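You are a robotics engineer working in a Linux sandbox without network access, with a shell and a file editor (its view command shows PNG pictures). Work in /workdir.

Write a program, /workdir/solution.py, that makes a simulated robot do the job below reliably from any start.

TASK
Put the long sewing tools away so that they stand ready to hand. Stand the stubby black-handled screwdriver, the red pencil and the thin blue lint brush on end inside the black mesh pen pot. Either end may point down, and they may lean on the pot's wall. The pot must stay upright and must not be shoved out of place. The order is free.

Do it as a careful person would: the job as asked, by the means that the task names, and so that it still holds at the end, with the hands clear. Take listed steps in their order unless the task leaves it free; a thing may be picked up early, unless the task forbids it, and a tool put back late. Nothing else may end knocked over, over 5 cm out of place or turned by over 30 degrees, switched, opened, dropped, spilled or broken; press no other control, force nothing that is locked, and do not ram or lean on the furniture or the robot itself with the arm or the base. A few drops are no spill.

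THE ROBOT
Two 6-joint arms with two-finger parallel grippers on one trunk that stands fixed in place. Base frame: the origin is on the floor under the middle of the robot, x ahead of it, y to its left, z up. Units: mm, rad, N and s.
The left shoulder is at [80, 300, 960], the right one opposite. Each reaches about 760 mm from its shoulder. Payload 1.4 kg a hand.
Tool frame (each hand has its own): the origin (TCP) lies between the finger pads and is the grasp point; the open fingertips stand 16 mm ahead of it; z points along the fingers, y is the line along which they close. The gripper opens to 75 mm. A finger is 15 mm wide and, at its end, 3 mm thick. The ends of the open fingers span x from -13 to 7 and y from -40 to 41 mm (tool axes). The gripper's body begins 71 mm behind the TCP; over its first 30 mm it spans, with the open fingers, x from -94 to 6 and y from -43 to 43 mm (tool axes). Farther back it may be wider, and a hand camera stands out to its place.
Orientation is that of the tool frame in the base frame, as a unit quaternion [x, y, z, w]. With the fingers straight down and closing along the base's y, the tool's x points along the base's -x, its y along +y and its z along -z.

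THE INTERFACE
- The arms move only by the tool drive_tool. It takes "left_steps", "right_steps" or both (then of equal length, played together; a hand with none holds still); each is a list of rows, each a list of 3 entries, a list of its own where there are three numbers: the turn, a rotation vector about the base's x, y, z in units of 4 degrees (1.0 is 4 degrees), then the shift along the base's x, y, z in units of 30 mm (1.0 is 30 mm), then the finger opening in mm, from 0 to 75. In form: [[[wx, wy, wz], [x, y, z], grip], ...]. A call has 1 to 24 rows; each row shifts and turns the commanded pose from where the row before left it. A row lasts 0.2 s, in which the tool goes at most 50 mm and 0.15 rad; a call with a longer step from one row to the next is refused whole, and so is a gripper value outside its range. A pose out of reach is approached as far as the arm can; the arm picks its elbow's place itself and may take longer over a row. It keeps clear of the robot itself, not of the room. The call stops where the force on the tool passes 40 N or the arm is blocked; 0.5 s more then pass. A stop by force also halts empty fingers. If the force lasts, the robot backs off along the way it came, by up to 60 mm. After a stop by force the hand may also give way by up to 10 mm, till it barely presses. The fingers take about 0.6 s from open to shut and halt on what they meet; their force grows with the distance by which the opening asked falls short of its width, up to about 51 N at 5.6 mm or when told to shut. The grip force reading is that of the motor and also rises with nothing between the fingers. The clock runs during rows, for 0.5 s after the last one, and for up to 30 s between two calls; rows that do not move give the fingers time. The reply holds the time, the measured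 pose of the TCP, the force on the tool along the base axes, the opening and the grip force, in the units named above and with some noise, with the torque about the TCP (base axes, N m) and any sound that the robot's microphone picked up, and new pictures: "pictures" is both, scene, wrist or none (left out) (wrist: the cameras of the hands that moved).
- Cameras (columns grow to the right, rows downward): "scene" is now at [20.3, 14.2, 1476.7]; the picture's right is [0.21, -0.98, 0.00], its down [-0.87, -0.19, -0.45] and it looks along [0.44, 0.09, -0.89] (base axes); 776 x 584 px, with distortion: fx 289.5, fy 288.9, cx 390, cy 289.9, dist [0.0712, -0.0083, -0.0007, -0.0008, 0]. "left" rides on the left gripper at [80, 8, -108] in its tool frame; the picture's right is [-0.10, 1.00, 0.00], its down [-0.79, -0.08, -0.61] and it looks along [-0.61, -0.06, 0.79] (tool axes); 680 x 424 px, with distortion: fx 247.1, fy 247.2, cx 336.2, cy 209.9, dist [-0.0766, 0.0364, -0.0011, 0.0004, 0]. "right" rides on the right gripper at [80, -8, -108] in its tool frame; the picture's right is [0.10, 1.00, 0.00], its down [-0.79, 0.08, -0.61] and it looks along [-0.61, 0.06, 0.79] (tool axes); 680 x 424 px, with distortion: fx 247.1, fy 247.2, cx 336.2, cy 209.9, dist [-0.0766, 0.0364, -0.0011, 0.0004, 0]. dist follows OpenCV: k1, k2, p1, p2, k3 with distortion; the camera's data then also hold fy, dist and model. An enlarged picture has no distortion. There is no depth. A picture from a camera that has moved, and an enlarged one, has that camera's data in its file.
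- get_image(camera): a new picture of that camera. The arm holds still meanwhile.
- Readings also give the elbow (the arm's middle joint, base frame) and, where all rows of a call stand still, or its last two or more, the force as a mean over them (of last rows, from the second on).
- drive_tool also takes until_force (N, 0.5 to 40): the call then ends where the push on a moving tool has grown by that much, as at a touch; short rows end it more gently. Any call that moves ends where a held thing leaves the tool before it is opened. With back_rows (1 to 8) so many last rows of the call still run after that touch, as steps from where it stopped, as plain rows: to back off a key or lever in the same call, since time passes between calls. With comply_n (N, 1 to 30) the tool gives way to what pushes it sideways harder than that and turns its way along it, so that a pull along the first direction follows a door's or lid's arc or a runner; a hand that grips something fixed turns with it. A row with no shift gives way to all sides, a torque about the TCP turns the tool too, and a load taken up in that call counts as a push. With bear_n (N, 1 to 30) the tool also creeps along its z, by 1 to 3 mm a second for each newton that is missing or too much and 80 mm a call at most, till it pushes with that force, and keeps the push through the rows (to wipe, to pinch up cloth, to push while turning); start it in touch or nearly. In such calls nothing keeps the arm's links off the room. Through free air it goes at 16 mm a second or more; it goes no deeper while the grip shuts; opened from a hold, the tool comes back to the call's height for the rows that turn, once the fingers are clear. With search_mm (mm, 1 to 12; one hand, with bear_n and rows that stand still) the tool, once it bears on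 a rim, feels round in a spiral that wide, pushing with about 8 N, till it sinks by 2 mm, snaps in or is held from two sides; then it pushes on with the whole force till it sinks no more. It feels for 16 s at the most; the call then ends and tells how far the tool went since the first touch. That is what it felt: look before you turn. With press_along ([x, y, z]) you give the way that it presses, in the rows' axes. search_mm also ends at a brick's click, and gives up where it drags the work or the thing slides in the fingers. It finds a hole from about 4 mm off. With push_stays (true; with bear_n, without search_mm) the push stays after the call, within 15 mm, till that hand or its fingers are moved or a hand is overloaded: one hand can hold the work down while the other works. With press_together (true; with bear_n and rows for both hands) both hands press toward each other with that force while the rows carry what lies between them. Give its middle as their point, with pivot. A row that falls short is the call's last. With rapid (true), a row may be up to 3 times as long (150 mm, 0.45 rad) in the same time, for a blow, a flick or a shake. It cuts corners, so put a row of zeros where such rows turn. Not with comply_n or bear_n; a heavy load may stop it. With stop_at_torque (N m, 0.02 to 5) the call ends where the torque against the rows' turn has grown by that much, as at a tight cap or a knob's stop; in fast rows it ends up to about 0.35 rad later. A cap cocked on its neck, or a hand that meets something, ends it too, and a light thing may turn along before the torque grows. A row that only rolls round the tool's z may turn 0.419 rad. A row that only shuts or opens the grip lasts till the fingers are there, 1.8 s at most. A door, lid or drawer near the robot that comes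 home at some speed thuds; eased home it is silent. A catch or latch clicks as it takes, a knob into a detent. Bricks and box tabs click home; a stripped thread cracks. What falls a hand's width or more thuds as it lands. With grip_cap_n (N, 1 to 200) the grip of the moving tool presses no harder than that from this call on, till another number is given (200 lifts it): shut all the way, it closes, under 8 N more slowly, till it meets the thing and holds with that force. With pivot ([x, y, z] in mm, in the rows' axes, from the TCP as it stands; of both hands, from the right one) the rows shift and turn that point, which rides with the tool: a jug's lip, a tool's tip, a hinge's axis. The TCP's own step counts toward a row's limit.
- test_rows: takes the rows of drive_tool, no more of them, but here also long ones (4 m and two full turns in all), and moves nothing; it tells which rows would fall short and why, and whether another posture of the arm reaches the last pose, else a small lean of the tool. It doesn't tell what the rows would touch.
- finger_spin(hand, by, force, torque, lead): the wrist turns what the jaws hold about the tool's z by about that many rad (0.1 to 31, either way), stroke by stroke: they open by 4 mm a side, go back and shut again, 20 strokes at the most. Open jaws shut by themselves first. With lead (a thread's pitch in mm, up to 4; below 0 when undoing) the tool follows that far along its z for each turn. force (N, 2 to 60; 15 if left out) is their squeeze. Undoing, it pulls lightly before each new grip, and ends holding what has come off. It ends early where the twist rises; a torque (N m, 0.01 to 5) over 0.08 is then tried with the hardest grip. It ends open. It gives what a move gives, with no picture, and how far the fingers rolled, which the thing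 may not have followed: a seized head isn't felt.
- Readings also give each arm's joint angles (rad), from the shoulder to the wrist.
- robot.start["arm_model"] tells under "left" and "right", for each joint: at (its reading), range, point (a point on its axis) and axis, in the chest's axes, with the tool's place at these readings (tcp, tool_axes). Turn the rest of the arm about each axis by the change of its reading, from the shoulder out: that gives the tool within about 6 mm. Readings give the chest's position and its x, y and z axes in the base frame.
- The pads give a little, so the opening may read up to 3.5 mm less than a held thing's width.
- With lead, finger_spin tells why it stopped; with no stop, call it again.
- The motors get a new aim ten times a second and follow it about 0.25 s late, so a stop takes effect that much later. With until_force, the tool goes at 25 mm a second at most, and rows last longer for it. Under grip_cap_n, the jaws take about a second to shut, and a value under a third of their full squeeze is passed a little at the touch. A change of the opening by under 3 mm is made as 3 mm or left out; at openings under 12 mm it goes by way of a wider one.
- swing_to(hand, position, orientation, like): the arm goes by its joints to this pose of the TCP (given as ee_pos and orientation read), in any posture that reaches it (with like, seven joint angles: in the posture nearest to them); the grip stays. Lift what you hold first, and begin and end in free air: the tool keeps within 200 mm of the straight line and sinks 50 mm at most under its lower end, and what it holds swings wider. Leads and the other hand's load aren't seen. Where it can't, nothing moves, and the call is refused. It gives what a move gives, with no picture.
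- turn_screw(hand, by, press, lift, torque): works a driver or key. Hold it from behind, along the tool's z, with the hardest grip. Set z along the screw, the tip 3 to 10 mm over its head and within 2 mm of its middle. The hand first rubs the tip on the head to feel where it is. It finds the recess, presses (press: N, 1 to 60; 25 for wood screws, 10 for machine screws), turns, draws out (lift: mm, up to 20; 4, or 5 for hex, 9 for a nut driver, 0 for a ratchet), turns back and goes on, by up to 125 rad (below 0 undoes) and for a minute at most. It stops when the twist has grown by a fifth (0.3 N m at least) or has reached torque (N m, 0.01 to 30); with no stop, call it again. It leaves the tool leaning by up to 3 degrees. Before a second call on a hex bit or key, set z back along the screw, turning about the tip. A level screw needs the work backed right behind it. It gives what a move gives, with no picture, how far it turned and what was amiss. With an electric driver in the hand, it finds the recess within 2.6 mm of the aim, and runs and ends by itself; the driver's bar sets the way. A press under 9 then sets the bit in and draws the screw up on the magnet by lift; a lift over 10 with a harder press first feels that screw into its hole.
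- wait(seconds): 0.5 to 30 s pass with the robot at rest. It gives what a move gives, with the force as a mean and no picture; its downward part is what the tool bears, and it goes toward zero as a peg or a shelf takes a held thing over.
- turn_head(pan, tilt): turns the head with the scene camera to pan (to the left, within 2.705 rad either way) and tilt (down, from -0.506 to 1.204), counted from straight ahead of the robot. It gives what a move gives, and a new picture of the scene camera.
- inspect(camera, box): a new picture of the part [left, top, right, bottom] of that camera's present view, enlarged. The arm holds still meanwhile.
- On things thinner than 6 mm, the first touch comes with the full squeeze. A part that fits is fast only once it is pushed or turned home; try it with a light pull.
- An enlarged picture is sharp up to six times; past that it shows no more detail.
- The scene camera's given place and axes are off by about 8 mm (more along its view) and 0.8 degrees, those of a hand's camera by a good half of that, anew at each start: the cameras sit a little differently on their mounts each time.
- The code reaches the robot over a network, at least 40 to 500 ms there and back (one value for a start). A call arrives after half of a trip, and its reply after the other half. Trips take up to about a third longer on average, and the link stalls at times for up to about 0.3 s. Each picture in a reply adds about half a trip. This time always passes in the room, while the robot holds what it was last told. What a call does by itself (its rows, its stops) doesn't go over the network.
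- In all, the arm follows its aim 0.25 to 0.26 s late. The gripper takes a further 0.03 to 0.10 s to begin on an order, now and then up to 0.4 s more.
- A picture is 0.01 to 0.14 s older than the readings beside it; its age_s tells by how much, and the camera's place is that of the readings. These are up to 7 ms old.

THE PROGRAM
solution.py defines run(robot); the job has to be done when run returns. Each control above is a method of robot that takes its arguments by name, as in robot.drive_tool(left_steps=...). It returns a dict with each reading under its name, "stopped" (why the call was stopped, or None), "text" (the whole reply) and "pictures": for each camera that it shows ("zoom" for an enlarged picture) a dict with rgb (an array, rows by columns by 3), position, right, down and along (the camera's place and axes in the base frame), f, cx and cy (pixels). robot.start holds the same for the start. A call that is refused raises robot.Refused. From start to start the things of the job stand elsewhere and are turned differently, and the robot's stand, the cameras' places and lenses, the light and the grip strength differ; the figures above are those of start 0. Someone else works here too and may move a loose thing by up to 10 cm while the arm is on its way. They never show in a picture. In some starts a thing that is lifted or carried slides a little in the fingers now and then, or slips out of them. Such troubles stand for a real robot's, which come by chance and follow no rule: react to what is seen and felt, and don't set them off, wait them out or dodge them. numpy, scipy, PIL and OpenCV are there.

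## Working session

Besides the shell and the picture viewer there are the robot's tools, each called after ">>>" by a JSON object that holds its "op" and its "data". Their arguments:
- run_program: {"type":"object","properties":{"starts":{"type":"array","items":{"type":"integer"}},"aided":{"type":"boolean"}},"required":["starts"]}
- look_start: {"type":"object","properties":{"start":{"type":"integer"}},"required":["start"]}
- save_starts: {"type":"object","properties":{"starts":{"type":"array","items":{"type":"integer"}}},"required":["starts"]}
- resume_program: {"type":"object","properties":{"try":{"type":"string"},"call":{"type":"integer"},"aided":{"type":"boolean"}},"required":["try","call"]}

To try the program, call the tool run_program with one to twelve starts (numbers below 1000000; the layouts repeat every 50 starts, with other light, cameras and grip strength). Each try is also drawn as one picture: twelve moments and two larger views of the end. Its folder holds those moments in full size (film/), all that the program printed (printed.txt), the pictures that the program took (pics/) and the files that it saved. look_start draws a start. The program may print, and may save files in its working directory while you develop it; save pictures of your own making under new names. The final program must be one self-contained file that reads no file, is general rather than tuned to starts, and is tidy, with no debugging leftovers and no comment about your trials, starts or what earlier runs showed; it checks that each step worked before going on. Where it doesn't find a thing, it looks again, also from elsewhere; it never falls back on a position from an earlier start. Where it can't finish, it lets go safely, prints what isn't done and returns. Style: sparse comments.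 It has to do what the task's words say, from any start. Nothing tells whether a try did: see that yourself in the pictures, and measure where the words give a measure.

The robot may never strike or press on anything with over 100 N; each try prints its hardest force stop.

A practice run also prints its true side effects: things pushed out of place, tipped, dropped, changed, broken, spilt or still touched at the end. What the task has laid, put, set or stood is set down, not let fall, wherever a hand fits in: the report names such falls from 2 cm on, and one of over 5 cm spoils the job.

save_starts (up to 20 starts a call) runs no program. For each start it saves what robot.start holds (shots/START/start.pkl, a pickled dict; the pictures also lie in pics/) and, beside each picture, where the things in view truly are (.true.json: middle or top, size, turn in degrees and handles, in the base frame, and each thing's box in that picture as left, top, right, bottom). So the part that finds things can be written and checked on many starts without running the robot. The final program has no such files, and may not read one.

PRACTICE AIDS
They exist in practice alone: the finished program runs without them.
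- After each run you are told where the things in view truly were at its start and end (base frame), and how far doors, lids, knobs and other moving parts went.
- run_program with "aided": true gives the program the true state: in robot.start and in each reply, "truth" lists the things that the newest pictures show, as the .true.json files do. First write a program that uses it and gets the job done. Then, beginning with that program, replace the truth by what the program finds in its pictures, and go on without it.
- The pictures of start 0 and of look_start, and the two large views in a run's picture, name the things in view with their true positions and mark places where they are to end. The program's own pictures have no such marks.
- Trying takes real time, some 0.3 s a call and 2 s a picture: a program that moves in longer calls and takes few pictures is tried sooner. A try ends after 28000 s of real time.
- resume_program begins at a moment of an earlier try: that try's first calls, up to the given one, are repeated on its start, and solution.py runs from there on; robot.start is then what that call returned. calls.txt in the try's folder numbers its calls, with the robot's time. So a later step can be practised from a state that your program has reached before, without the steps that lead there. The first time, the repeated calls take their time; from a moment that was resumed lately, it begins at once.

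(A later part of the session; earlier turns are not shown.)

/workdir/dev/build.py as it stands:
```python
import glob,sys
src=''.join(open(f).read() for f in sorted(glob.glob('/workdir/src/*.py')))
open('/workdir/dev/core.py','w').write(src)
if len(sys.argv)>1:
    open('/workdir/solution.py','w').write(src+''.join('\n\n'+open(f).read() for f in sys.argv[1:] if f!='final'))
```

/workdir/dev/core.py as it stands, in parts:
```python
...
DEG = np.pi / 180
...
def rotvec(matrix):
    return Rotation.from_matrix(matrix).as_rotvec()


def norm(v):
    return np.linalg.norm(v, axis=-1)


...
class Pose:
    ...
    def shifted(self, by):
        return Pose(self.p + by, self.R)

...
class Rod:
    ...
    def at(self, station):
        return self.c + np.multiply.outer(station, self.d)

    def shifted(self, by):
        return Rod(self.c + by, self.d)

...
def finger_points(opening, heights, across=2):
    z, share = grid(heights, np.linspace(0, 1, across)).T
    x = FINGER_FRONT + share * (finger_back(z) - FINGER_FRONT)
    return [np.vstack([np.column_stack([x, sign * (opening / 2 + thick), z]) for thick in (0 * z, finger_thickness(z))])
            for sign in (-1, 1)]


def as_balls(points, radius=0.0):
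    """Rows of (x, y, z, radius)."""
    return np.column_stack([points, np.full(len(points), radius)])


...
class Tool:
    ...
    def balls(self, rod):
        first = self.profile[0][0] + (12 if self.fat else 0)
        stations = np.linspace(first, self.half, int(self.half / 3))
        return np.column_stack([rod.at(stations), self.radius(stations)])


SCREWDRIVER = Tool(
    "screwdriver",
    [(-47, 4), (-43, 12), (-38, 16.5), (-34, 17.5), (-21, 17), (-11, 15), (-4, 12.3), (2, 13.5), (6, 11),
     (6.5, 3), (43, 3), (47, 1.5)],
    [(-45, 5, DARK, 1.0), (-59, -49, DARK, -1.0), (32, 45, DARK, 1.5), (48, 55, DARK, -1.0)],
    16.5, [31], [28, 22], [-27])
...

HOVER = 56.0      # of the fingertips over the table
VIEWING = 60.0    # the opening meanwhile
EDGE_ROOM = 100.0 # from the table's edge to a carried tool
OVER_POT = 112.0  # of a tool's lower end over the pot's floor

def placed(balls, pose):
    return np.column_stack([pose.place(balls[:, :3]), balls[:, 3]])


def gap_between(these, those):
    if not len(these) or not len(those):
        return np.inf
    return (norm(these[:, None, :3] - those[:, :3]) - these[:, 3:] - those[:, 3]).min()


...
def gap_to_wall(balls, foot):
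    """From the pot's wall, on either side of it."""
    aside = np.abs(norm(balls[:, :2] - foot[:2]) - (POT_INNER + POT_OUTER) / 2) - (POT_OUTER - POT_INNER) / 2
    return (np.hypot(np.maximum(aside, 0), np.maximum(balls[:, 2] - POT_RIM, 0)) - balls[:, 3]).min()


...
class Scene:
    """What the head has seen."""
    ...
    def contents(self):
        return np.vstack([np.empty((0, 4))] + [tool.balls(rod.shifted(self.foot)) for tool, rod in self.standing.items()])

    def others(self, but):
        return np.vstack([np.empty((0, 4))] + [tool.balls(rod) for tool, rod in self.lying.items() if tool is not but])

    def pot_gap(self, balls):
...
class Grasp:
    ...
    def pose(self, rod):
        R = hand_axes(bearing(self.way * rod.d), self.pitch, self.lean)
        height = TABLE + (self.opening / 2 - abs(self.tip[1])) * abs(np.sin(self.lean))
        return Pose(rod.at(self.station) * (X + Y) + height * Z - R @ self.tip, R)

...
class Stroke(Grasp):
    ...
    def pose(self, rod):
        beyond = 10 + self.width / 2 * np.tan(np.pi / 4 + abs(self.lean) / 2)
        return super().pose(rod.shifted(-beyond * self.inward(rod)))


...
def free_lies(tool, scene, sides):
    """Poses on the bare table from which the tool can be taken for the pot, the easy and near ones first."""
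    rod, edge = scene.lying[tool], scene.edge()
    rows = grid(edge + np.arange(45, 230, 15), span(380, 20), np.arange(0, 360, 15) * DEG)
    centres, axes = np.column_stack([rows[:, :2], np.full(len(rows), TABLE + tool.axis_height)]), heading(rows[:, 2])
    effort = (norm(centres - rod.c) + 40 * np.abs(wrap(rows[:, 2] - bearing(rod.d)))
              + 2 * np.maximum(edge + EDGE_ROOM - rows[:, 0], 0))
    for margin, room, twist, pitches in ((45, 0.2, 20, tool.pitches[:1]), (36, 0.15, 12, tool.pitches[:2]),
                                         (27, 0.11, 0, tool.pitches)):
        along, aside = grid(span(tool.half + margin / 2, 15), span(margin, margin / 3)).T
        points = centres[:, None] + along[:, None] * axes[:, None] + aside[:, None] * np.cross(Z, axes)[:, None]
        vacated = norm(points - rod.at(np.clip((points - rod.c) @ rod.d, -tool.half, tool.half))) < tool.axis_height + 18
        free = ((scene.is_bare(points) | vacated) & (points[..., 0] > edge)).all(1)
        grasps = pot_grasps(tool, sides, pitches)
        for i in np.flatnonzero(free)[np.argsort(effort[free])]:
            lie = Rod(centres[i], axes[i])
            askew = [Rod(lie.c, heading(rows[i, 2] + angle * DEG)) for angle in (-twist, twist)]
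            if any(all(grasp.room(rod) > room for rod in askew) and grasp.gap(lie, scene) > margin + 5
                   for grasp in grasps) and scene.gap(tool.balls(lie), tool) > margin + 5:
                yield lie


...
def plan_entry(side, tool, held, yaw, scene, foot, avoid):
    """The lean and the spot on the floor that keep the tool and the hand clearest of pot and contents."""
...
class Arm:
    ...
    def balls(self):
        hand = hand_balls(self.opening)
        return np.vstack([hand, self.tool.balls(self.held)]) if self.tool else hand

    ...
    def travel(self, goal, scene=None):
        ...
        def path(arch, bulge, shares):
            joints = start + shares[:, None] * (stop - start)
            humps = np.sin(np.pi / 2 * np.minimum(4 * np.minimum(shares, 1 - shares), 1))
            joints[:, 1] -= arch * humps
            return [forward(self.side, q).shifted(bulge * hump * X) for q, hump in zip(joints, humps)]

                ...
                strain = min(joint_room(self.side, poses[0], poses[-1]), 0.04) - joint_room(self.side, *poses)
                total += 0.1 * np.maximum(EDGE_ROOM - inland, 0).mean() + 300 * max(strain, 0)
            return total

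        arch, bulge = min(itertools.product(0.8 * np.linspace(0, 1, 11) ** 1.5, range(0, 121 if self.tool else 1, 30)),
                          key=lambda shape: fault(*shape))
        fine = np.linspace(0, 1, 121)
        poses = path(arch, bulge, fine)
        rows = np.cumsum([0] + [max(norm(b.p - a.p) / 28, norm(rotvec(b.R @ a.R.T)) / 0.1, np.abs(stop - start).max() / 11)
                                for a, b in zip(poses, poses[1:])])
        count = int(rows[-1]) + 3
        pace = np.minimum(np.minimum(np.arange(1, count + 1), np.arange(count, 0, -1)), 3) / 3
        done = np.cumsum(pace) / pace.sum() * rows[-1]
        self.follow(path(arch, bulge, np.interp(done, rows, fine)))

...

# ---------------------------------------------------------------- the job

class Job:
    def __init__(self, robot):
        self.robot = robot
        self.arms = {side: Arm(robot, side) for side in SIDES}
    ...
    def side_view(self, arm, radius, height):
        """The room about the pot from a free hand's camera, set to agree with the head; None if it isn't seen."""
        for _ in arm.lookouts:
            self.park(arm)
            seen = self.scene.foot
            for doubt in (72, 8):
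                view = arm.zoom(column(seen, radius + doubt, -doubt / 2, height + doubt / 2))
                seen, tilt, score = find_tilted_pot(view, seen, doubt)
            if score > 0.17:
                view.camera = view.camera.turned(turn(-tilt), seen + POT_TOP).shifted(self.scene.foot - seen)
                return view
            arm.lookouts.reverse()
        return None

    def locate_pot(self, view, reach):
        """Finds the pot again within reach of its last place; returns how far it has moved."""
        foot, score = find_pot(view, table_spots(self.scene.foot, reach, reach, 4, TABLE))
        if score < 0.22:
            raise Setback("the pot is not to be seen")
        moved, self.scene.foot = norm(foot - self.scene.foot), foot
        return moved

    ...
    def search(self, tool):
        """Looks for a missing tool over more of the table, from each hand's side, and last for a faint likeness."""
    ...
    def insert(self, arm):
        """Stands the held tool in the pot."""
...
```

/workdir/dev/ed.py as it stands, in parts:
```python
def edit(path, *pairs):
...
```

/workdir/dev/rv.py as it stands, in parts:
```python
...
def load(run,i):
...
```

View /workdir/dev/t.png

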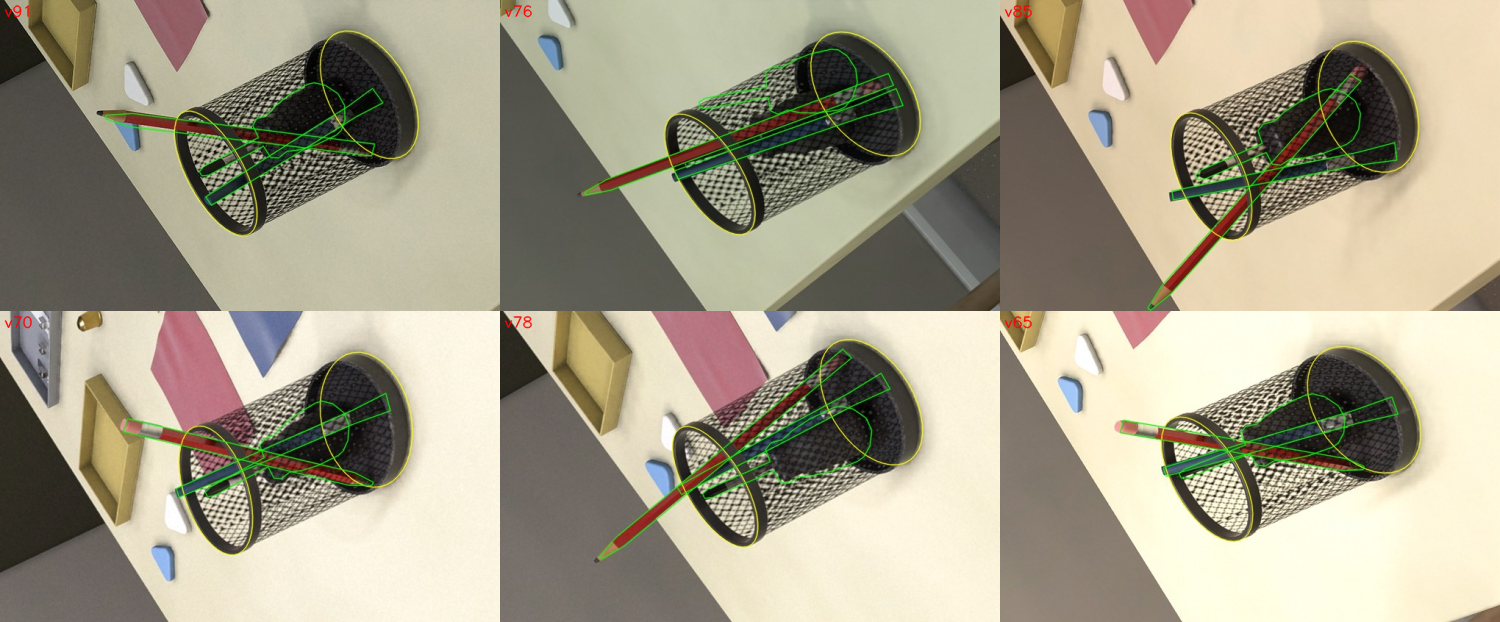

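```bash
cd /workdir && cat > dev/t27.py <<'E'
import glob,re,pickle,numpy as np
T=[];F=[]
for run in sorted(glob.glob('runs/02[2-9]_*')+glob.glob('runs/019_*')):
    L=pickle.load(open(run+'/log.pkl','rb'));V=L['views']
    for l in open(run+'/trace.txt'):
        m=re.search(r'find_pot v(\d+) \[(.*?)\] (\S+)',l)
        if m:
            t=V[int(m[1])]['truth'].get('pen pot')
            if not t: continue
            c=np.array(m[2].split(),float);(T if np.linalg.norm((c-t['centre'])[:2])<45 else F).append((float(m[3]),run[5:],int(m[1])))
print(sorted(T)[:25]);print(sorted(F)[-8:])
E
python3 dev/t27.py
```

```text
[(0.13, '019_start20', 4), (0.17, '019_start5', 50), (0.17, '019_start5', 87), (0.18, '019_start5', 59), (0.18, '019_start5', 71), (0.21, '019_start5', 34), (0.22, '019_start5', 22), (0.23, '025_start63', 34), (0.24, '023_start23', 50), (0.24, '025_start63', 18), (0.24, '025_start63', 50), (0.25, '019_start5', 11), (0.26, '023_start23', 14), (0.26, '023_start23', 34), (0.26, '025_start63', 7), (0.27, '022_start10', 4), (0.27, '025_start63', 3), (0.28, '019_start5', 7), (0.29, '019_start5', 51), (0.29, '019_start5', 60), (0.29, '019_start5', 72), (0.29, '019_start5', 79), (0.29, '022_start11', 21), (0.29, '022_start28', 407), (0.3, '019_start5', 88)]
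[(0.11, '019_start1', 89), (0.11, '019_start20', 8), (0.11, '019_start20', 19), (0.11, '019_start20', 95), (0.12, '019_start1', 4), (0.12, '019_start1', 7), (0.12, '019_start1', 15), (0.12, '019_start1', 26)]
```

```bash
cd /workdir && python3 - <<'E'
import sys;sys.path.insert(0,'dev')
from ed import edit
s=open('src/e_job.py').read()
s=s.replace("score < 0.22","score < POT_LIKENESS").replace("score > 0.17","score > POT_LIKENESS")
s=s.replace("# ---------------------------------------------------------------- the job\n","# ---------------------------------------------------------------- the job\n\nPOT_LIKENESS = 0.18  # the least score of a pot that counts as seen\n\n")
open('src/e_job.py','w').write(s)
edit('src/c_plan.py',("""HOVER = 56.0      # of the fingertips over the table
VIEWING = 60.0    # the opening meanwhile
EDGE_ROOM = 100.0 # from the table's edge to a carried tool
OVER_POT = 112.0  # of""","""HOVER = 56.0       # of the fingertips over the table
VIEWING = 60.0     # the opening meanwhile
EDGE_ROOM = 100.0  # from the table's edge to a carried tool
OVER_POT = 112.0   # of"""))
E
python3 dev/build.py dev/hook.py; python3 - <<'E'
import ast,re
src=open('/workdir/dev/core.py').read();t=ast.parse(src)
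names=set()
for n in ast.walk(t):
    if isinstance(n,(ast.FunctionDef,ast.ClassDef)): names.add(n.name)
    elif isinstance(n,ast.Name) and isinstance(n.ctx,ast.Store): names.add(n.id)
    elif isinstance(n,ast.Attribute) and isinstance(n.ctx,ast.Store): names.add(n.attr)
    elif isinstance(n,ast.alias): names.add(n.asname or n.name)
print([n for n in names if len(re.findall(r'\b'+re.escape(n)+r'\b',src))<2])
for f in ast.walk(t):
    if isinstance(f,ast.FunctionDef):
        st={n.id for n in ast.walk(f) if isinstance(n,ast.Name) and isinstance(n.ctx,ast.Store)}|{a.arg for a in f.args.args}
        ld={n.id for n in ast.walk(f) if isinstance(n,ast.Name) and isinstance(n.ctx,ast.Load)}
        if st-ld-{'_','self'}: print(f.name,st-ld-{'_','self'})
print([(i+1,len(l)) for i,l in enumerate(src.split('\n')) if len(l)>120])
E
grep -n "POT_LIKENESS" -B2 -A2 dev/core.py | head -12
```

```text
['run']
[(671, 122), (786, 121), (1029, 123)]
1109-# ---------------------------------------------------------------- the job
1110-
1111:POT_LIKENESS = 0.18  # the least score of a pot that counts as seen
1112-
1113-
--
1143-                view = arm.zoom(column(seen, radius + doubt, -doubt / 2, height + doubt / 2))
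1144-                seen, tilt, score = find_tilted_pot(view, seen, doubt)
1145:            if score > POT_LIKENESS:
1146-                view.camera = view.camera.turned(turn(-tilt), seen + POT_TOP).shifted(self.scene.foot - seen)
1147-                return view
--
```

```bash
cd /workdir && python3 - <<'E'
import sys;sys.path.insert(0,'dev')
from ed import edit
edit('src/c_plan.py',
("""        return np.vstack([np.empty((0, 4))] + [tool.balls(rod.shifted(self.foot)) for tool, rod in self.standing.items()])
""","""        return all_balls({tool: rod.shifted(self.foot) for tool, rod in self.standing.items()})
"""),
("""        return np.vstack([np.empty((0, 4))] + [tool.balls(rod) for tool, rod in self.lying.items() if tool is not but])
""","""        return all_balls({tool: rod for tool, rod in self.lying.items() if tool is not but})
"""),
("def gap_between(these, those):","""def all_balls(rods):
    return np.vstack([np.empty((0, 4))] + [tool.balls(rod) for tool, rod in rods.items()])


def gap_between(these, those):"""),
("""        vacated = norm(points - rod.at(np.clip((points - rod.c) @ rod.d, -tool.half, tool.half))) < tool.axis_height + 18
""","""        nearest = rod.at(np.clip((points - rod.c) @ rod.d, -tool.half, tool.half))
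        vacated = norm(points - nearest) < tool.axis_height + 18
"""))
edit('src/d_arm.py',
("""        rows = np.cumsum([0] + [max(norm(b.p - a.p) / 28, norm(rotvec(b.R @ a.R.T)) / 0.1, np.abs(stop - start).max() / 11)
""","""        least = np.abs(stop - start).max() / 11
        rows = np.cumsum([0] + [max(norm(b.p - a.p) / 28, norm(rotvec(b.R @ a.R.T)) / 0.1, least)
"""))
E
python3 dev/build.py dev/hook.py; awk 'length>120' dev/core.py; python3 dev/t19.py 0 3 26
```

```text
3  Gl s-27 p6 l0 r0.21 g72;  | Gr s5 p-24 l0 r0.14 g75;  |  17
26 Sr s-27 p6 l48 r0.13 g45 pull130; Gr s-27 p0 l8 r0.18 g29;  | Gr s5 p-30 l0 r0.22 g155;  | Sl s0 p6 l-24 r0.20 g59 pull115;  47
```

>>> {"op": "run_program", "data": {"starts": [105,107,122,120,101,118], "aided": true}}

```text
start 105: the program ran to its end; ended at 487 s after 343 calls; force stops 0; side effects: none; picture: runs/026_start105/film.png
truly, at the start (base frame, mm): stubby screwdriver middle [489.0, -121.0, 796.0], turned -44.0 degrees; pen pot middle [462.0, 56.0, 829.0], turned -172.0 degrees; pencil middle [558.0, 299.0, 784.0], turned 150.0 degrees; lint brush middle [619.0, -159.0, 784.0], turned -114.0 degrees; marking chalk middle [724.0, 311.0, 783.0], turned -70.0 degrees; marking chalk middle [721.0, 239.0, 783.0], turned -20.0 degrees; calico swatch middle [724.0, -183.0, 780.0], its own corners [[657.0, -131.0, 781.0], [661.0, -230.0, 780.0], [790.0, -232.0, 780.0], [785.0, -134.0, 781.0]], 100% lying open; cotton swatch middle [733.0, 97.0, 780.0], its own corners [[679.0, 162.0, 780.0], [661.0, 65.0, 782.0], [786.0, 34.0, 780.0], [804.0, 131.0, 780.0]], 100% lying open; denim swatch middle [723.0, -44.0, 781.0], its own corners [[671.0, 22.0, 781.0], [650.0, -74.0, 781.0], [774.0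, -107.0, 781.0], [795.0, -11.0, 781.0]], 100% lying open
truly, at the end (base frame, mm): stubby screwdriver middle [465.0, 75.0, 831.0], turned 74.0 degrees; pen pot middle [463.0, 63.0, 829.0], turned -172.0 degrees; pencil middle [442.0, 55.0, 858.0], turned 158.0 degrees; lint brush middle [461.0, 62.0, 835.0], turned -114.0 degrees
truly, parts that move: front machine take-up lever slides from 0 (shut) to 46 (open) mm: 0 at the start, 0 to 0 on the way, 0 at the end; front machine tension dial turns from 0 (shut) to 200 (open) degrees: 80 at the start, 80 to 80 on the way, 80 at the end; front machine bobbin cover slides from 0 (shut) to 32 (open) mm: 0 at the start, 0 to 0 on the way, 0 at the end; front machine threader grip turns from 0 (shut) to 10 (open) degrees: -0 at the start, -0 to -0 on the way, -0 at the end; front machine needle bar slides from 0 (shut) to 32 (open) mm: 0 at the start, 0 to 0 on the way, 0 at the end; front machine presser foot slides from 0 (shut) to 9 (open) mm: -0 at the start, -0 to -0 on the way, -0 at the end
Trying again: the screwdriver is not in the fingers
All three tools stand in the pot.

start 107: the program ran to its end; ended at 420 s after 287 calls; force stops 0; side effects: none; picture: runs/026_start107/film.png
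truly, at the start (base frame, mm): stubby screwdriver middle [505.0, -228.0, 796.0], turned 34.0 degrees; pen pot middle [462.0, -2.0, 829.0], turned -152.0 degrees; pencil middle [485.0, 261.0, 784.0], turned -90.0 degrees; lint brush middle [600.0, -188.0, 784.0], turned -117.0 degrees; marking chalk middle [724.0, 311.0, 783.0], turned -70.0 degrees; marking chalk middle [721.0, 239.0, 783.0], turned -20.0 degrees; calico swatch middle [724.0, -183.0, 780.0], its own corners [[657.0, -131.0, 781.0], [661.0, -230.0, 780.0], [790.0, -232.0, 780.0], [785.0, -134.0, 781.0]], 100% lying open; cotton swatch middle [733.0, 97.0, 780.0], its own corners [[679.0, 162.0, 780.0], [661.0, 65.0, 782.0], [786.0, 34.0, 780.0], [804.0, 131.0, 780.0]], 100% lying open; denim swatch middle [723.0, -44.0, 781.0], its own corners [[671.0, 22.0, 781.0], [650.0, -74.0, 781.0], [774.0, -107.0, 781.0], [795.0, -11.0, 781.0]], 100% lying open
truly, at the end (base frame, mm): stubby screwdriver middle [466.0, 14.0, 832.0], turned 67.0 degrees; pen pot middle [462.0, -2.0, 829.0], turned -152.0 degrees; pencil middle [463.0, 13.0, 855.0], turned -111.0 degrees; lint brush middle [467.0, -4.0, 834.0], turned -114.0 degrees
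truly, parts that move: front machine threader grip turns from 0 (shut) to 10 (open) degrees: -0 at the start, -0 to -0 on the way, -0 at the end; front machine presser foot slides from 0 (shut) to 9 (open) mm: -0 at the start, -0 to -0 on the way, -0 at the end; front machine stitch length dial turns from 0 (shut) to 120 (open) degrees: 40 at the start, 40 to 40 on the way, 40 at the end; front machine reverse lever slides from 0 (shut) to 13 (open) mm: -0 at the start, -0 to -0 on the way, -0 at the end; tweezers leg turns from 0 (shut) to 3 (open) degrees: -0 at the start, -0 to -0 on the way, -0 at the end; front machine stitch dial turns from 0 (shut) to 180 (open) degrees: 0 at the start, 0 to 0 on the way, 0 at the end; front machine tension dial turns from 0 (shut) to 200 (open) degrees: 80 at the start, 80 to 80 on the way, 80 at the end
Trying again: the screwdriver may have been moved
All three tools stand in the pot.

start 122: the program ran to its end; ended at 540 s after 293 calls; force stops 0; side effects: none; picture: runs/026_start122/film.png
truly, at the start (base frame, mm): stubby screwdriver middle [428.0, -263.0, 796.0], turned -41.0 degrees; pen pot middle [510.0, -15.0, 829.0], turned -92.0 degrees; pencil middle [471.0, 272.0, 784.0], turned 117.0 degrees; lint brush middle [589.0, -109.0, 784.0], turned -81.0 degrees; marking chalk middle [724.0, 311.0, 783.0], turned -70.0 degrees; marking chalk middle [721.0, 239.0, 783.0], turned -20.0 degrees; calico swatch middle [724.0, -183.0, 780.0], its own corners [[657.0, -131.0, 781.0], [661.0, -230.0, 780.0], [790.0, -232.0, 780.0], [785.0, -134.0, 781.0]], 100% lying open; cotton swatch middle [733.0, 97.0, 780.0], its own corners [[679.0, 162.0, 780.0], [661.0, 65.0, 782.0], [786.0, 34.0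, 780.0], [804.0, 131.0, 780.0]], 100% lying open; denim swatch middle [723.0, -44.0, 781.0], its own corners [[671.0, 22.0, 781.0], [650.0, -74.0, 781.0], [774.0, -107.0, 781.0], [795.0, -11.0, 781.0]], 100% lying open
truly, at the end (base frame, mm): stubby screwdriver middle [516.0, 3.0, 832.0], turned 73.0 degrees; pen pot middle [510.0, -13.0, 829.0], turned -92.0 degrees; pencil middle [491.0, -20.0, 858.0], turned 162.0 degrees; lint brush middle [511.0, -13.0, 834.0], turned -124.0 degrees
truly, parts that move: front machine tension dial turns from 0 (shut) to 200 (open) degrees: 80 at the start, 80 to 80 on the way, 80 at the end; front machine bobbin cover slides from 0 (shut) to 32 (open) mm: 0 at the start, 0 to 0 on the way, 0 at the end; front machine needle bar slides from 0 (shut) to 32 (open) mm: 0 at the start, 0 to 0 on the way, 0 at the end; front machine presser foot slides from 0 (shut) to 9 (open) mm: -0 at the start, -0 to -0 on the way, -0 at the end; tweezers leg turns from 0 (shut) to 3 (open) degrees: -0 at the start, -0 to -0 on the way, -0 at the end; front machine stitch dial turns from 0 (shut) to 180 (open) degrees: 0 at the start, 0 to 0 on the way, 0 at the end; front machine stitch length dial turns from 0 (shut) to 120 (open) degrees: 40 at the start, 40 to 40 on the way, 40 at the end; front machine reverse lever slides from 0 (shut) to 13 (open) mm: -0 at the start, -0 to -0 on the way, -0 at the end
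Trying again: the screwdriver is not in the fingers
Trying again: the screwdriver is not in the fingers
All three tools stand in the pot.

start 120: the program ran to its end; ended at 569 s after 328 calls; force stops 0; side effects: none; picture: runs/026_start120/film.png
truly, at the start (base frame, mm): stubby screwdriver middle [454.0, -129.0, 796.0], turned 98.0 degrees; pen pot middle [490.0, 110.0, 829.0], turned 159.0 degrees; pencil middle [555.0, 269.0, 784.0], turned -127.0 degrees; lint brush middle [600.0, -116.0, 784.0], turned 123.0 degrees; marking chalk middle [724.0, 311.0, 783.0], turned -70.0 degrees; marking chalk middle [721.0, 239.0, 783.0], turned -20.0 degrees; calico swatch middle [724.0, -183.0, 780.0], its own corners [[657.0, -131.0, 781.0], [661.0, -230.0, 780.0], [790.0, -232.0, 780.0], [785.0, -134.0, 781.0]], 100% lying open; cotton swatch middle [733.0, 97.0, 780.0], its own corners [[679.0, 162.0, 780.0], [661.0, 65.0, 782.0], [786.0, 34.0, 780.0], [804.0, 131.0, 780.0]], 100% lying open; denim swatch middle [723.0, -44.0, 781.0], its own corners [[671.0, 22.0, 781.0], [650.0, -74.0, 781.0], [774.0, -107.0, 781.0], [795.0, -11.0, 781.0]], 100% lying open
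truly, at the end (base frame, mm): stubby screwdriver middle [496.0, 127.0, 832.0], turned 93.0 degrees; pen pot middle [490.0, 110.0, 829.0], turned 159.0 degrees; pencil middle [499.0, 93.0, 857.0], turned -31.0 degrees; lint brush middle [493.0, 109.0, 835.0], turned -102.0 degrees; front machine tension dial middle [858.0, -512.0, 1073.0], turned to 80.0 degrees (shut 0.0, open 200.0)
truly, parts that move: front machine tension dial turns from 0 (shut) to 200 (open) degrees: 80 at the start, 80 to 80 on the way, 80 at the end
Trying again: the lint brush may have been moved
All three tools stand in the pot.

start 101: the program ran to its end; ended at 513 s after 342 calls; force stops 0; side effects: none; picture: runs/026_start101/film.png
truly, at the start (base frame, mm): stubby screwdriver middle [471.0, -261.0, 796.0], turned -167.0 degrees; pen pot middle [487.0, 118.0, 829.0], turned 53.0 degrees; pencil middle [584.0, 270.0, 784.0], turned 62.0 degrees; lint brush middle [500.0, -125.0, 784.0], turned -23.0 degrees; marking chalk middle [724.0, 311.0, 783.0], turned -70.0 degrees; marking chalk middle [721.0, 239.0, 783.0], turned -20.0 degrees; calico swatch middle [724.0, -183.0, 780.0], its own corners [[657.0, -131.0, 781.0], [661.0, -230.0, 780.0], [790.0, -232.0, 780.0], [785.0, -134.0, 781.0]], 100% lying open; cotton swatch middle [733.0, 97.0, 780.0], its own corners [[679.0, 162.0, 780.0], [661.0, 65.0, 782.0], [786.0, 34.0, 780.0], [804.0, 131.0, 780.0]], 100% lying open; denim swatch middle [723.0, -44.0, 781.0], its own corners [[671.0, 22.0, 781.0], [650.0, -74.0, 781.0], [774.0, -107.0, 781.0], [795.0, -11.0, 781.0]], 100% lying open
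truly, at the end (base frame, mm): stubby screwdriver middle [490.0, 132.0, 832.0], turned 100.0 degrees; pen pot middle [487.0, 118.0, 829.0], turned 53.0 degrees; pencil middle [498.0, 104.0, 855.0], turned 159.0 degrees; lint brush middle [491.0, 117.0, 834.0], turned -104.0 degrees
truly, parts that move: front machine threader grip turns from 0 (shut) to 10 (open) degrees: -0 at the start, -0 to -0 on the way, -0 at the end; front machine needle bar slides from 0 (shut) to 32 (open) mm: 0 at the start, 0 to 0 on the way, 0 at the end; front machine needle clamp screw turns from 0 (shut) to 180 (open) degrees: 0 at the start, 0 to 0 on the way, 0 at the end; front machine presser foot slides from 0 (shut) to 9 (open) mm: -0 at the start, -0 to -0 on the way, -0 at the end; front machine bobbin cover slides from 0 (shut) to 32 (open) mm: 0 at the start, 0 to 0 on the way, 0 at the end; front machine needle threader slides from 0 (shut) to 34 (open) mm: -0 at the start, -0 to -0 on the way, -0 at the end; tweezers leg turns from 0 (shut) to 3 (open) degrees: -0 at the start, -0 to -0 on the way, -0 at the end; front machine reverse lever slides from 0 (shut) to 13 (open) mm: -0 at the start, -0 to -0 on the way, -0 at the end
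Trying again: the screwdriver is not where it was
All three tools stand in the pot.

start 118: the program ran to its end; ended at 494 s after 346 calls; force stops 0; side effects: none; picture: runs/026_start118/film.png
truly, at the start (base frame, mm): stubby screwdriver middle [400.0, -232.0, 796.0], turned 9.0 degrees; pen pot middle [437.0, 152.0, 829.0], turned 55.0 degrees; pencil middle [553.0, 273.0, 784.0], turned -151.0 degrees; lint brush middle [517.0, -20.0, 784.0], turned -97.0 degrees; marking chalk middle [671.0, 289.0, 783.0], turned -20.0 degrees; marking chalk middle [674.0, 361.0, 783.0], turned -70.0 degrees; calico swatch middle [674.0, -133.0, 780.0], its own corners [[607.0, -81.0, 781.0], [611.0, -180.0, 780.0], [740.0, -182.0, 780.0], [735.0, -84.0, 781.0]], 100% lying open; cotton swatch middle [683.0, 147.0, 780.0], its own corners [[629.0, 212.0, 780.0], [611.0, 115.0, 782.0], [736.0, 84.0, 780.0], [754.0, 181.0, 780.0]], 100% lying open; empty parts tray middle [790.0, 320.0, 789.0], turned -90.0 degrees; bobbin middle [797.0, -400.0, 853.0], turned -90.0 degrees; denim swatch middle [673.0, 6.0, 781.0], its own corners [[621.0, 72.0, 781.0], [600.0, -24.0, 781.0], [724.0, -57.0, 781.0], [745.0, 39.0, 781.0]], 100% lying open; front machine needle bar middle [830.0, -400.0, 930.0], slid to 0.0 (shut 0.0, open 32.0); tweezers leg middle [808.0, -486.0, 865.0], turned to -0.0 degrees (shut 0.0, open 3.0)
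truly, at the end (base frame, mm): stubby screwdriver middle [435.0, 163.0, 831.0], turned 62.0 degrees; pen pot middle [437.0, 153.0, 829.0], turned 55.0 degrees; pencil middle [423.0, 165.0, 857.0], turned 107.0 degrees; lint brush middle [449.0, 154.0, 836.0], turned -94.0 degrees; front machine tension dial middle [808.0, -462.0, 1073.0], turned to 80.0 degrees (shut 0.0, open 200.0); front machine stitch dial middle [746.0, -608.0, 1010.0], turned to 0.0 degrees (shut 0.0, open 180.0); front machine stitch length dial middle [746.0, -608.0, 944.0], turned to 40.0 degrees (shut 0.0, open 120.0); front machine bobbin winder middle [806.0, -578.0, 1076.0], slid to 0.0 (shut 0.0, open 10.0); marking chalk middle [674.0, 361.0, 783.0], turned -70.0 degrees; front machine reverse lever middle [745.0, -608.0, 890.0], slid to -0.0 (shut 0.0, open 13.0); front machine needle bar middle [830.0, -400.0, 930.0], slid to 0.0 (shut 0.0, open 32.0); marking chalk middle [671.0, 289.0, 783.0], turned -20.0 degrees; front machine threader grip middle [826.0, -378.0, 917.0], turned to -0.0 degrees (shut 0.0, open 10.0)
truly, parts that move: front machine needle bar slides from 0 (shut) to 32 (open) mm: 0 at the start, 0 to 0 on the way, 0 at the end; tweezers leg turns from 0 (shut) to 3 (open) degrees: -0 at the start, -0 to -0 on the way, -0 at the end; front machine tension dial turns from 0 (shut) to 200 (open) degrees: 80 at the start, 80 to 80 on the way, 80 at the end; front machine stitch dial turns from 0 (shut) to 180 (open) degrees: 0 at the start, 0 to 0 on the way, 0 at the end; front machine stitch length dial turns from 0 (shut) to 120 (open) degrees: 40 at the start, 40 to 40 on the way, 40 at the end; front machine bobbin winder slides from 0 (shut) to 10 (open) mm: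 0 at the start, 0 to 0 on the way, 0 at the end; front machine reverse lever slides from 0 (shut) to 13 (open) mm: -0 at the start, -0 to -0 on the way, -0 at the end; front machine threader grip turns from 0 (shut) to 10 (open) degrees: -0 at the start, -0 to -0 on the way, -0 at the end
Trying again: the pencil may have been moved
All three tools stand in the pot.
```

```bash
cd /workdir && R=$(cd runs; ls -d 022_start1* 022_start24 02[56]_*); python3 dev/ins.py $R 2>&1 | grep screwd | sed -E 's/screwd.*(\[[^]]*\]) +[0-9.]+ +sl/\1 sl/' | tr -s ' ' | cut -c1-120; cat > dev/t28.py <<'E'
from core import *
np.set_printoptions(precision=1,suppress=True)
tool=SCREWDRIVER;foot=np.array([480,0,780.]);fingers=as_balls(np.vstack(finger_points(15,np.arange(16,-62,-2))))
for pitch,st in ((28,31),(22,31),(15,31),(28,28),(22,28)):
    held=Grasp('right',tool,st,-1,pitch*DEG).held()
    sc=Scene([],foot,{});e=plan_entry('right',tool,held,52*DEG,sc,foot,[])
    poses=[e.pose(foot,h) for h in (0,35,70,100)];body=tool.balls(held)
    print(pitch,st,'slant',round(e.slant/DEG),'lean',round((np.arccos(-held.d[2])-e.slant)/DEG),'spot',e.spot,'wall',round(gap_to_wall(np.vstack([placed(body,p) for p in poses]),foot),1),'fingers',[round(gap_to_wall(placed(fingers,e.pose(foot,h)),foot),1) for h in (0,3,6)])
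E
python3 dev/t28.py
```

```text
start10 [2.3 4.5 4.8] sl56+0 ln14 r0.18 spot[0. 8] FF rel [ 3. 14.] z832>832 pot [0. 0.]
start11 [3.3 1.6 1.9] sl54+7 ln14 r0.18 spot[4. 4] FF rel [11. 9.] z832>832 pot [0. 0.]
start14 [-0.5 -5. 4.2] sl59+0 ln10 r0.58 spot[ 6. 12.] FF rel [11. 18.] z831>830 pot [1. 3.]
start16 [2.1 3.8 4.9] sl56+0 ln14 r0.16 spot[-4. 6.] FF rel [3. 8.] z832>832 pot [0. 0.]
start24 [3.4 4.1 4. ] sl69+0 ln10 r0.24 spot[ 6. 12.] FT rel [ 9. 16.] z836>831 pot [3. 1.]
start50 [2.1 4.2 5.1] sl66+0 ln10 r0.19 spot[ 6. 12.] FT rel [11. 15.] z831>831 pot [2. 4.]
start54 [1.2 3.5 4.4] sl53+0 ln14 r0.32 spot[-2. 2.] FF rel [3. 6.] z832>831 pot [1. 0.]
start58 [2.6 3.7 3.6] sl62+7 ln14 r0.24 spot[ 4. 10.] FF rel [10. 12.] z832>831 pot [-2. 1.]
start63 [4.1 1.7 2. ] sl52+0 ln14 r0.48 spot[0. 2] FF rel [3. 9.] z834>832 pot [0. 0.]
start71 [2.6 4.1 5.1] sl55+0 ln14 r0.53 spot[2. 4] FF rel [ 5. 10.] z832>832 pot [0. 0.]
start75 [4. 2.6 6.1] sl51+14 ln18 r0.18 spot[-10. 4. ] FF rel [-2. 6.] z832>832 pot [0. 0.]
start76 [-1.4 -3. 1.5] sl52+0 ln14 r0.24 spot[-4. 6.] FF rel [ 5. 17.] z833>830 pot [0. 0.]
start77 [-1.2 3.8 5.8] sl57+0 ln10 r0.20 spot[2. 8] FF rel [8. 9.] z832>831 pot [0. 0.]
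start101 [3.5 3.5 4.2] sl48+14 ln14 r0.17 spot[-2. 2.] FF rel [4. 8.] z832>832 pot [0. 0.]
start105 [ 2.6 -0.4 -1. ] sl53+0 ln14 r0.30 spot[0. 6] FF rel [0. 9.] z837>831 pot [1. 7.]
start107 [5.2 3.7 3.8] sl58+0 ln14 r0.57 spot[-2. 8.] FF rel [ 3. 10.] z833>832 pot [0. 0.]
start118 [ 0.1 -2.4 -1.1] sl49+14 ln10 r0.15 spot[-10. 6. ] FF rel [-3. 5.] z842>831 pot [0. 0.]
start120 [ 1.3 4.2 -0.3] sl62+0 ln14 r0.16 spot[4. 8] FF rel [ 6. 13.] z839>832 pot [0. 0.]
start122 [3.3 3.9 2.9] sl56+0 ln14 r0.39 spot[2. 8] FF rel [ 4. 12.] z833>832 pot [0. 2.]
28 31 slant 56 lean 6 spot [2. 4. 4.] wall 13.0 fingers [np.float64(6.2), np.float64(6.2), np.float64(6.2)]
22 31 slant 62 lean 6 spot [6. 6. 4.] wall 9.0 fingers [np.float64(2.0), np.float64(2.4), np.float64(2.4)]
15 31 slant 65 lean 10 spot [ 6. 12.  4.] wall 2.2 fingers [np.float64(0.0), np.float64(0.0), np.float64(0.0)]
28 28 slant 52 lean 10 spot [0. 0. 4.] wall 15.6 fingers [np.float64(6.2), np.float64(6.2), np.float64(6.2)]
22 28 slant 58 lean 10 spot [ 6. 12.  4.] wall 2.2 fingers [np.float64(0.0), np.float64(0.0), np.float64(0.0)]
```

```bash
cd /workdir && rm -rf src_v6 && cp -r src src_v6 && python3 dev/build.py final && cmp solution.py dev/core.py && grep -nE "truth|open\(|pickle|imwrite|trace" solution.py; wc -l solution.py
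```

```text
1467 solution.py
```

>>> {"op": "run_program", "data": {"starts": [30,31,32,33,34], "aided": false}}

```text
start 30: the program ran to its end; ended at 414 s after 284 calls; force stops 0; side effects: none; picture: runs/027_start30/film.png
truly, at the start (base frame, mm): stubby screwdriver middle [510.0, -239.0, 796.0], turned -89.0 degrees; pen pot middle [436.0, 16.0, 829.0], turned 109.0 degrees; pencil middle [628.0, 75.0, 784.0], turned -81.0 degrees; lint brush middle [577.0, -70.0, 784.0], turned 88.0 degrees; marking chalk middle [724.0, 311.0, 783.0], turned -70.0 degrees; marking chalk middle [721.0, 239.0, 783.0], turned -20.0 degrees; calico swatch middle [724.0, -183.0, 780.0], its own corners [[657.0, -131.0, 781.0], [661.0, -230.0, 780.0], [790.0, -232.0, 780.0], [785.0, -134.0, 781.0]], 100% lying open; cotton swatch middle [733.0, 97.0, 780.0], its own corners [[679.0, 162.0, 780.0], [661.0, 65.0, 782.0], [786.0, 34.0, 780.0], [804.0, 131.0, 780.0]], 100% lying open; denim swatch middle [723.0, -44.0, 781.0], its own corners [[671.0, 22.0, 781.0], [650.0, -74.0, 781.0], [774.0, -107.0, 781.0], [795.0, -11.0, 781.0]], 100% lying open
truly, at the end (base frame, mm): stubby screwdriver middle [436.0, 36.0, 831.0], turned 64.0 degrees; pen pot middle [435.0, 24.0, 829.0], turned 110.0 degrees; pencil middle [425.0, 38.0, 855.0], turned -78.0 degrees; lint brush middle [450.0, 24.0, 836.0], turned -99.0 degrees; front machine tension dial middle [858.0, -512.0, 1073.0], turned to 80.0 degrees (shut 0.0, open 200.0)
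truly, parts that move: front machine tension dial turns from 0 (shut) to 200 (open) degrees: 80 at the start, 80 to 80 on the way, 80 at the end; front machine bobbin cover slides from 0 (shut) to 32 (open) mm: 0 at the start, 0 to 0 on the way, 0 at the end; front machine presser foot slides from 0 (shut) to 9 (open) mm: -0 at the start, -0 to -0 on the way, -0 at the end; tweezers leg turns from 0 (shut) to 3 (open) degrees: -0 at the start, -0 to -0 on the way, -0 at the end
All three tools stand in the pot.

start 31: the program ran to its end; ended at 594 s after 327 calls; force stops 0; side effects: none; picture: runs/027_start31/film.png
truly, at the start (base frame, mm): stubby screwdriver middle [467.0, -256.0, 796.0], turned 179.0 degrees; pen pot middle [464.0, -41.0, 829.0], turned 87.0 degrees; pencil middle [561.0, 113.0, 784.0], turned -51.0 degrees; lint brush middle [574.0, -198.0, 784.0], turned 61.0 degrees; marking chalk middle [724.0, 311.0, 783.0], turned -70.0 degrees; marking chalk middle [721.0, 239.0, 783.0], turned -20.0 degrees; calico swatch middle [724.0, -183.0, 780.0], its own corners [[657.0, -131.0, 781.0], [661.0, -230.0, 780.0], [790.0, -232.0, 780.0], [785.0, -134.0, 781.0]], 100% lying open; cotton swatch middle [733.0, 97.0, 780.0], its own corners [[679.0, 162.0, 780.0], [661.0, 65.0, 782.0], [786.0, 34.0, 780.0], [804.0, 131.0, 780.0]], 100% lying open; denim swatch middle [723.0, -44.0, 781.0], its own corners [[671.0, 22.0, 781.0], [650.0, -74.0, 781.0], [774.0, -107.0, 781.0], [795.0, -11.0, 781.0]], 100% lying open
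truly, at the end (base frame, mm): stubby screwdriver middle [470.0, -28.0, 832.0], turned 62.0 degrees; pen pot middle [464.0, -41.0, 829.0], turned 88.0 degrees; pencil middle [450.0, -24.0, 858.0], turned -81.0 degrees; lint brush middle [474.0, -45.0, 835.0], turned -114.0 degrees
truly, parts that move: front machine bobbin cover slides from 0 (shut) to 32 (open) mm: 0 at the start, 0 to 0 on the way, 0 at the end; front machine threader grip turns from 0 (shut) to 10 (open) degrees: -0 at the start, -0 to -0 on the way, -0 at the end; front machine needle bar slides from 0 (shut) to 32 (open) mm: 0 at the start, 0 to 0 on the way, 0 at the end; front machine needle clamp screw turns from 0 (shut) to 180 (open) degrees: 0 at the start, 0 to 0 on the way, 0 at the end; front machine presser foot slides from 0 (shut) to 9 (open) mm: -0 at the start, -0 to -0 on the way, -0 at the end; tweezers leg turns from 0 (shut) to 3 (open) degrees: -0 at the start, -0 to -0 on the way, -0 at the end
Trying again: the screwdriver may have been moved
All three tools stand in the pot.

start 32: the program ran to its end; ended at 557 s after 404 calls; force stops 0; side effects: none; picture: runs/027_start32/film.png
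truly, at the start (base frame, mm): stubby screwdriver middle [509.0, -266.0, 796.0], turned -19.0 degrees; pen pot middle [584.0, -28.0, 829.0], turned -161.0 degrees; pencil middle [617.0, 220.0, 784.0], turned 46.0 degrees; lint brush middle [635.0, -288.0, 784.0], turned -9.0 degrees; marking chalk middle [774.0, 311.0, 783.0], turned -70.0 degrees; marking chalk middle [771.0, 239.0, 783.0], turned -20.0 degrees; calico swatch middle [774.0, -183.0, 780.0], its own corners [[707.0, -131.0, 781.0], [711.0, -230.0, 780.0], [840.0, -232.0, 780.0], [835.0, -134.0, 781.0]], 100% lying open
truly, at the end (base frame, mm): stubby screwdriver middle [585.0, -23.0, 831.0], turned -124.0 degrees; pen pot middle [584.0, -28.0, 829.0], turned -161.0 degrees; pencil middle [564.0, -42.0, 859.0], turned 85.0 degrees; lint brush middle [587.0, -36.0, 838.0], turned -121.0 degrees
truly, parts that move: front machine bobbin cover slides from 0 (shut) to 32 (open) mm: 0 at the start, 0 to 0 on the way, 0 at the end; front machine presser foot slides from 0 (shut) to 9 (open) mm: -0 at the start, -0 to -0 on the way, -0 at the end; tweezers leg turns from 0 (shut) to 3 (open) degrees: -0 at the start, -0 to -0 on the way, -0 at the end; front machine tension dial turns from 0 (shut) to 200 (open) degrees: 80 at the start, 80 to 80 on the way, 80 at the end; front machine reverse lever slides from 0 (shut) to 13 (open) mm: -0 at the start, -0 to -0 on the way, -0 at the end
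Trying again: the pencil is not in the fingers
Trying again: the pencil is not in the fingers
All three tools stand in the pot.

start 33: the program ran to its end; ended at 327 s after 244 calls; force stops 0; side effects: none; picture: runs/027_start33/film.png
truly, at the start (base frame, mm): stubby screwdriver middle [468.0, -168.0, 796.0], turned 128.0 degrees; pen pot middle [457.0, 72.0, 829.0], turned 47.0 degrees; pencil middle [499.0, 254.0, 784.0], turned 132.0 degrees; lint brush middle [551.0, -56.0, 784.0], turned 88.0 degrees; marking chalk middle [674.0, 311.0, 783.0], turned -70.0 degrees; marking chalk middle [671.0, 239.0, 783.0], turned -20.0 degrees; calico swatch middle [674.0, -183.0, 780.0], its own corners [[607.0, -131.0, 781.0], [611.0, -230.0, 780.0], [740.0, -232.0, 780.0], [735.0, -134.0, 781.0]], 100% lying open; cotton swatch middle [683.0, 97.0, 780.0], its own corners [[629.0, 162.0, 780.0], [611.0, 65.0, 782.0], [736.0, 34.0, 780.0], [754.0, 131.0, 780.0]], 100% lying open; denim swatch middle [673.0, -44.0, 781.0], its own corners [[621.0, 22.0, 781.0], [600.0, -74.0, 781.0], [724.0, -107.0, 781.0], [745.0, -11.0, 781.0]], 100% lying open; empty parts tray middle [790.0, 270.0, 789.0], turned -90.0 degrees; front machine bobbin cover middle [796.0, -452.0, 861.0], slid to 0.0 (shut 0.0, open 32.0)
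truly, at the end (base frame, mm): stubby screwdriver middle [460.0, 88.0, 832.0], turned 79.0 degrees; pen pot middle [457.0, 72.0, 829.0], turned 47.0 degrees; pencil middle [438.0, 65.0, 857.0], turned 160.0 degrees; lint brush middle [457.0, 72.0, 834.0], turned -117.0 degrees; front machine tension dial middle [808.0, -512.0, 1073.0], turned to 80.0 degrees (shut 0.0, open 200.0); front machine stitch dial middle [746.0, -658.0, 1010.0], turned to 0.0 degrees (shut 0.0, open 180.0); marking chalk middle [674.0, 311.0, 783.0], turned -70.0 degrees
truly, parts that move: front machine bobbin cover slides from 0 (shut) to 32 (open) mm: 0 at the start, 0 to 0 on the way, 0 at the end; front machine tension dial turns from 0 (shut) to 200 (open) degrees: 80 at the start, 80 to 80 on the way, 80 at the end; front machine stitch dial turns from 0 (shut) to 180 (open) degrees: 0 at the start, 0 to 0 on the way, 0 at the end; front machine threader grip turns from 0 (shut) to 10 (open) degrees: -0 at the start, -0 to -0 on the way, -0 at the end; front machine presser foot slides from 0 (shut) to 9 (open) mm: -0 at the start, -0 to -0 on the way, -0 at the end; tweezers leg turns from 0 (shut) to 3 (open) degrees: -0 at the start, -0 to -0 on the way, -0 at the end
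All three tools stand in the pot.

start 34: the program ran to its end; ended at 504 s after 286 calls; force stops 0; side effects: none; picture: runs/027_start34/film.png
truly, at the start (base frame, mm): stubby screwdriver middle [443.0, -224.0, 796.0], turned -80.0 degrees; pen pot middle [481.0, 23.0, 829.0], turned -18.0 degrees; pencil middle [533.0, 197.0, 784.0], turned 118.0 degrees; lint brush middle [531.0, -169.0, 784.0], turned 130.0 degrees; marking chalk middle [671.0, 289.0, 783.0], turned -20.0 degrees; marking chalk middle [674.0, 361.0, 783.0], turned -70.0 degrees; calico swatch middle [674.0, -133.0, 780.0], its own corners [[607.0, -81.0, 781.0], [611.0, -180.0, 780.0], [740.0, -182.0, 780.0], [735.0, -84.0, 781.0]], 100% lying open; cotton swatch middle [683.0, 147.0, 780.0], its own corners [[629.0, 212.0, 780.0], [611.0, 115.0, 782.0], [736.0, 84.0, 780.0], [754.0, 181.0, 780.0]], 100% lying open; empty parts tray middle [790.0, 320.0, 789.0], turned -90.0 degrees; front machine bobbin cover middle [796.0, -402.0, 861.0], slid to 0.0 (shut 0.0, open 32.0); bobbin middle [797.0, -400.0, 853.0], turned -90.0 degrees; denim swatch middle [673.0, 6.0, 781.0], its own corners [[621.0, 72.0, 781.0], [600.0, -24.0, 781.0], [724.0, -57.0, 781.0], [745.0, 39.0, 781.0]], 100% lying open
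truly, at the end (base frame, mm): stubby screwdriver middle [478.0, 31.0, 831.0], turned -135.0 degrees; pen pot middle [482.0, 25.0, 829.0], turned -18.0 degrees; pencil middle [497.0, 15.0, 856.0], turned -4.0 degrees; lint brush middle [493.0, 21.0, 836.0], turned -110.0 degrees; front machine tension dial middle [808.0, -462.0, 1073.0], turned to 80.0 degrees (shut 0.0, open 200.0); front machine stitch dial middle [746.0, -608.0, 1010.0], turned to 0.0 degrees (shut 0.0, open 180.0); front machine stitch length dial middle [746.0, -608.0, 944.0], turned to 40.0 degrees (shut 0.0, open 120.0); front machine bobbin winder middle [806.0, -578.0, 1076.0], slid to 0.0 (shut 0.0, open 10.0); marking chalk middle [674.0, 361.0, 783.0], turned -70.0 degrees; front machine reverse lever middle [745.0, -608.0, 890.0], slid to -0.0 (shut 0.0, open 13.0)
truly, parts that move: front machine bobbin cover slides from 0 (shut) to 32 (open) mm: 0 at the start, 0 to 0 on the way, 0 at the end; front machine tension dial turns from 0 (shut) to 200 (open) degrees: 80 at the start, 80 to 80 on the way, 80 at the end; front machine stitch dial turns from 0 (shut) to 180 (open) degrees: 0 at the start, 0 to 0 on the way, 0 at the end; front machine stitch length dial turns from 0 (shut) to 120 (open) degrees: 40 at the start, 40 to 40 on the way, 40 at the end; front machine bobbin winder slides from 0 (shut) to 10 (open) mm: 0 at the start, 0 to 0 on the way, 0 at the end; front machine reverse lever slides from 0 (shut) to 13 (open) mm: -0 at the start, -0 to -0 on the way, -0 at the end; tweezers leg turns from 0 (shut) to 3 (open) degrees: -0 at the start, -0 to -0 on the way, -0 at the end; front machine presser foot slides from 0 (shut) to 9 (open) mm: -0 at the start, -0 to -0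 on the way, -0 at the end
Trying again: the lint brush is not where it was
Trying again: the pencil is not in the fingers
All three tools stand in the pot.
```

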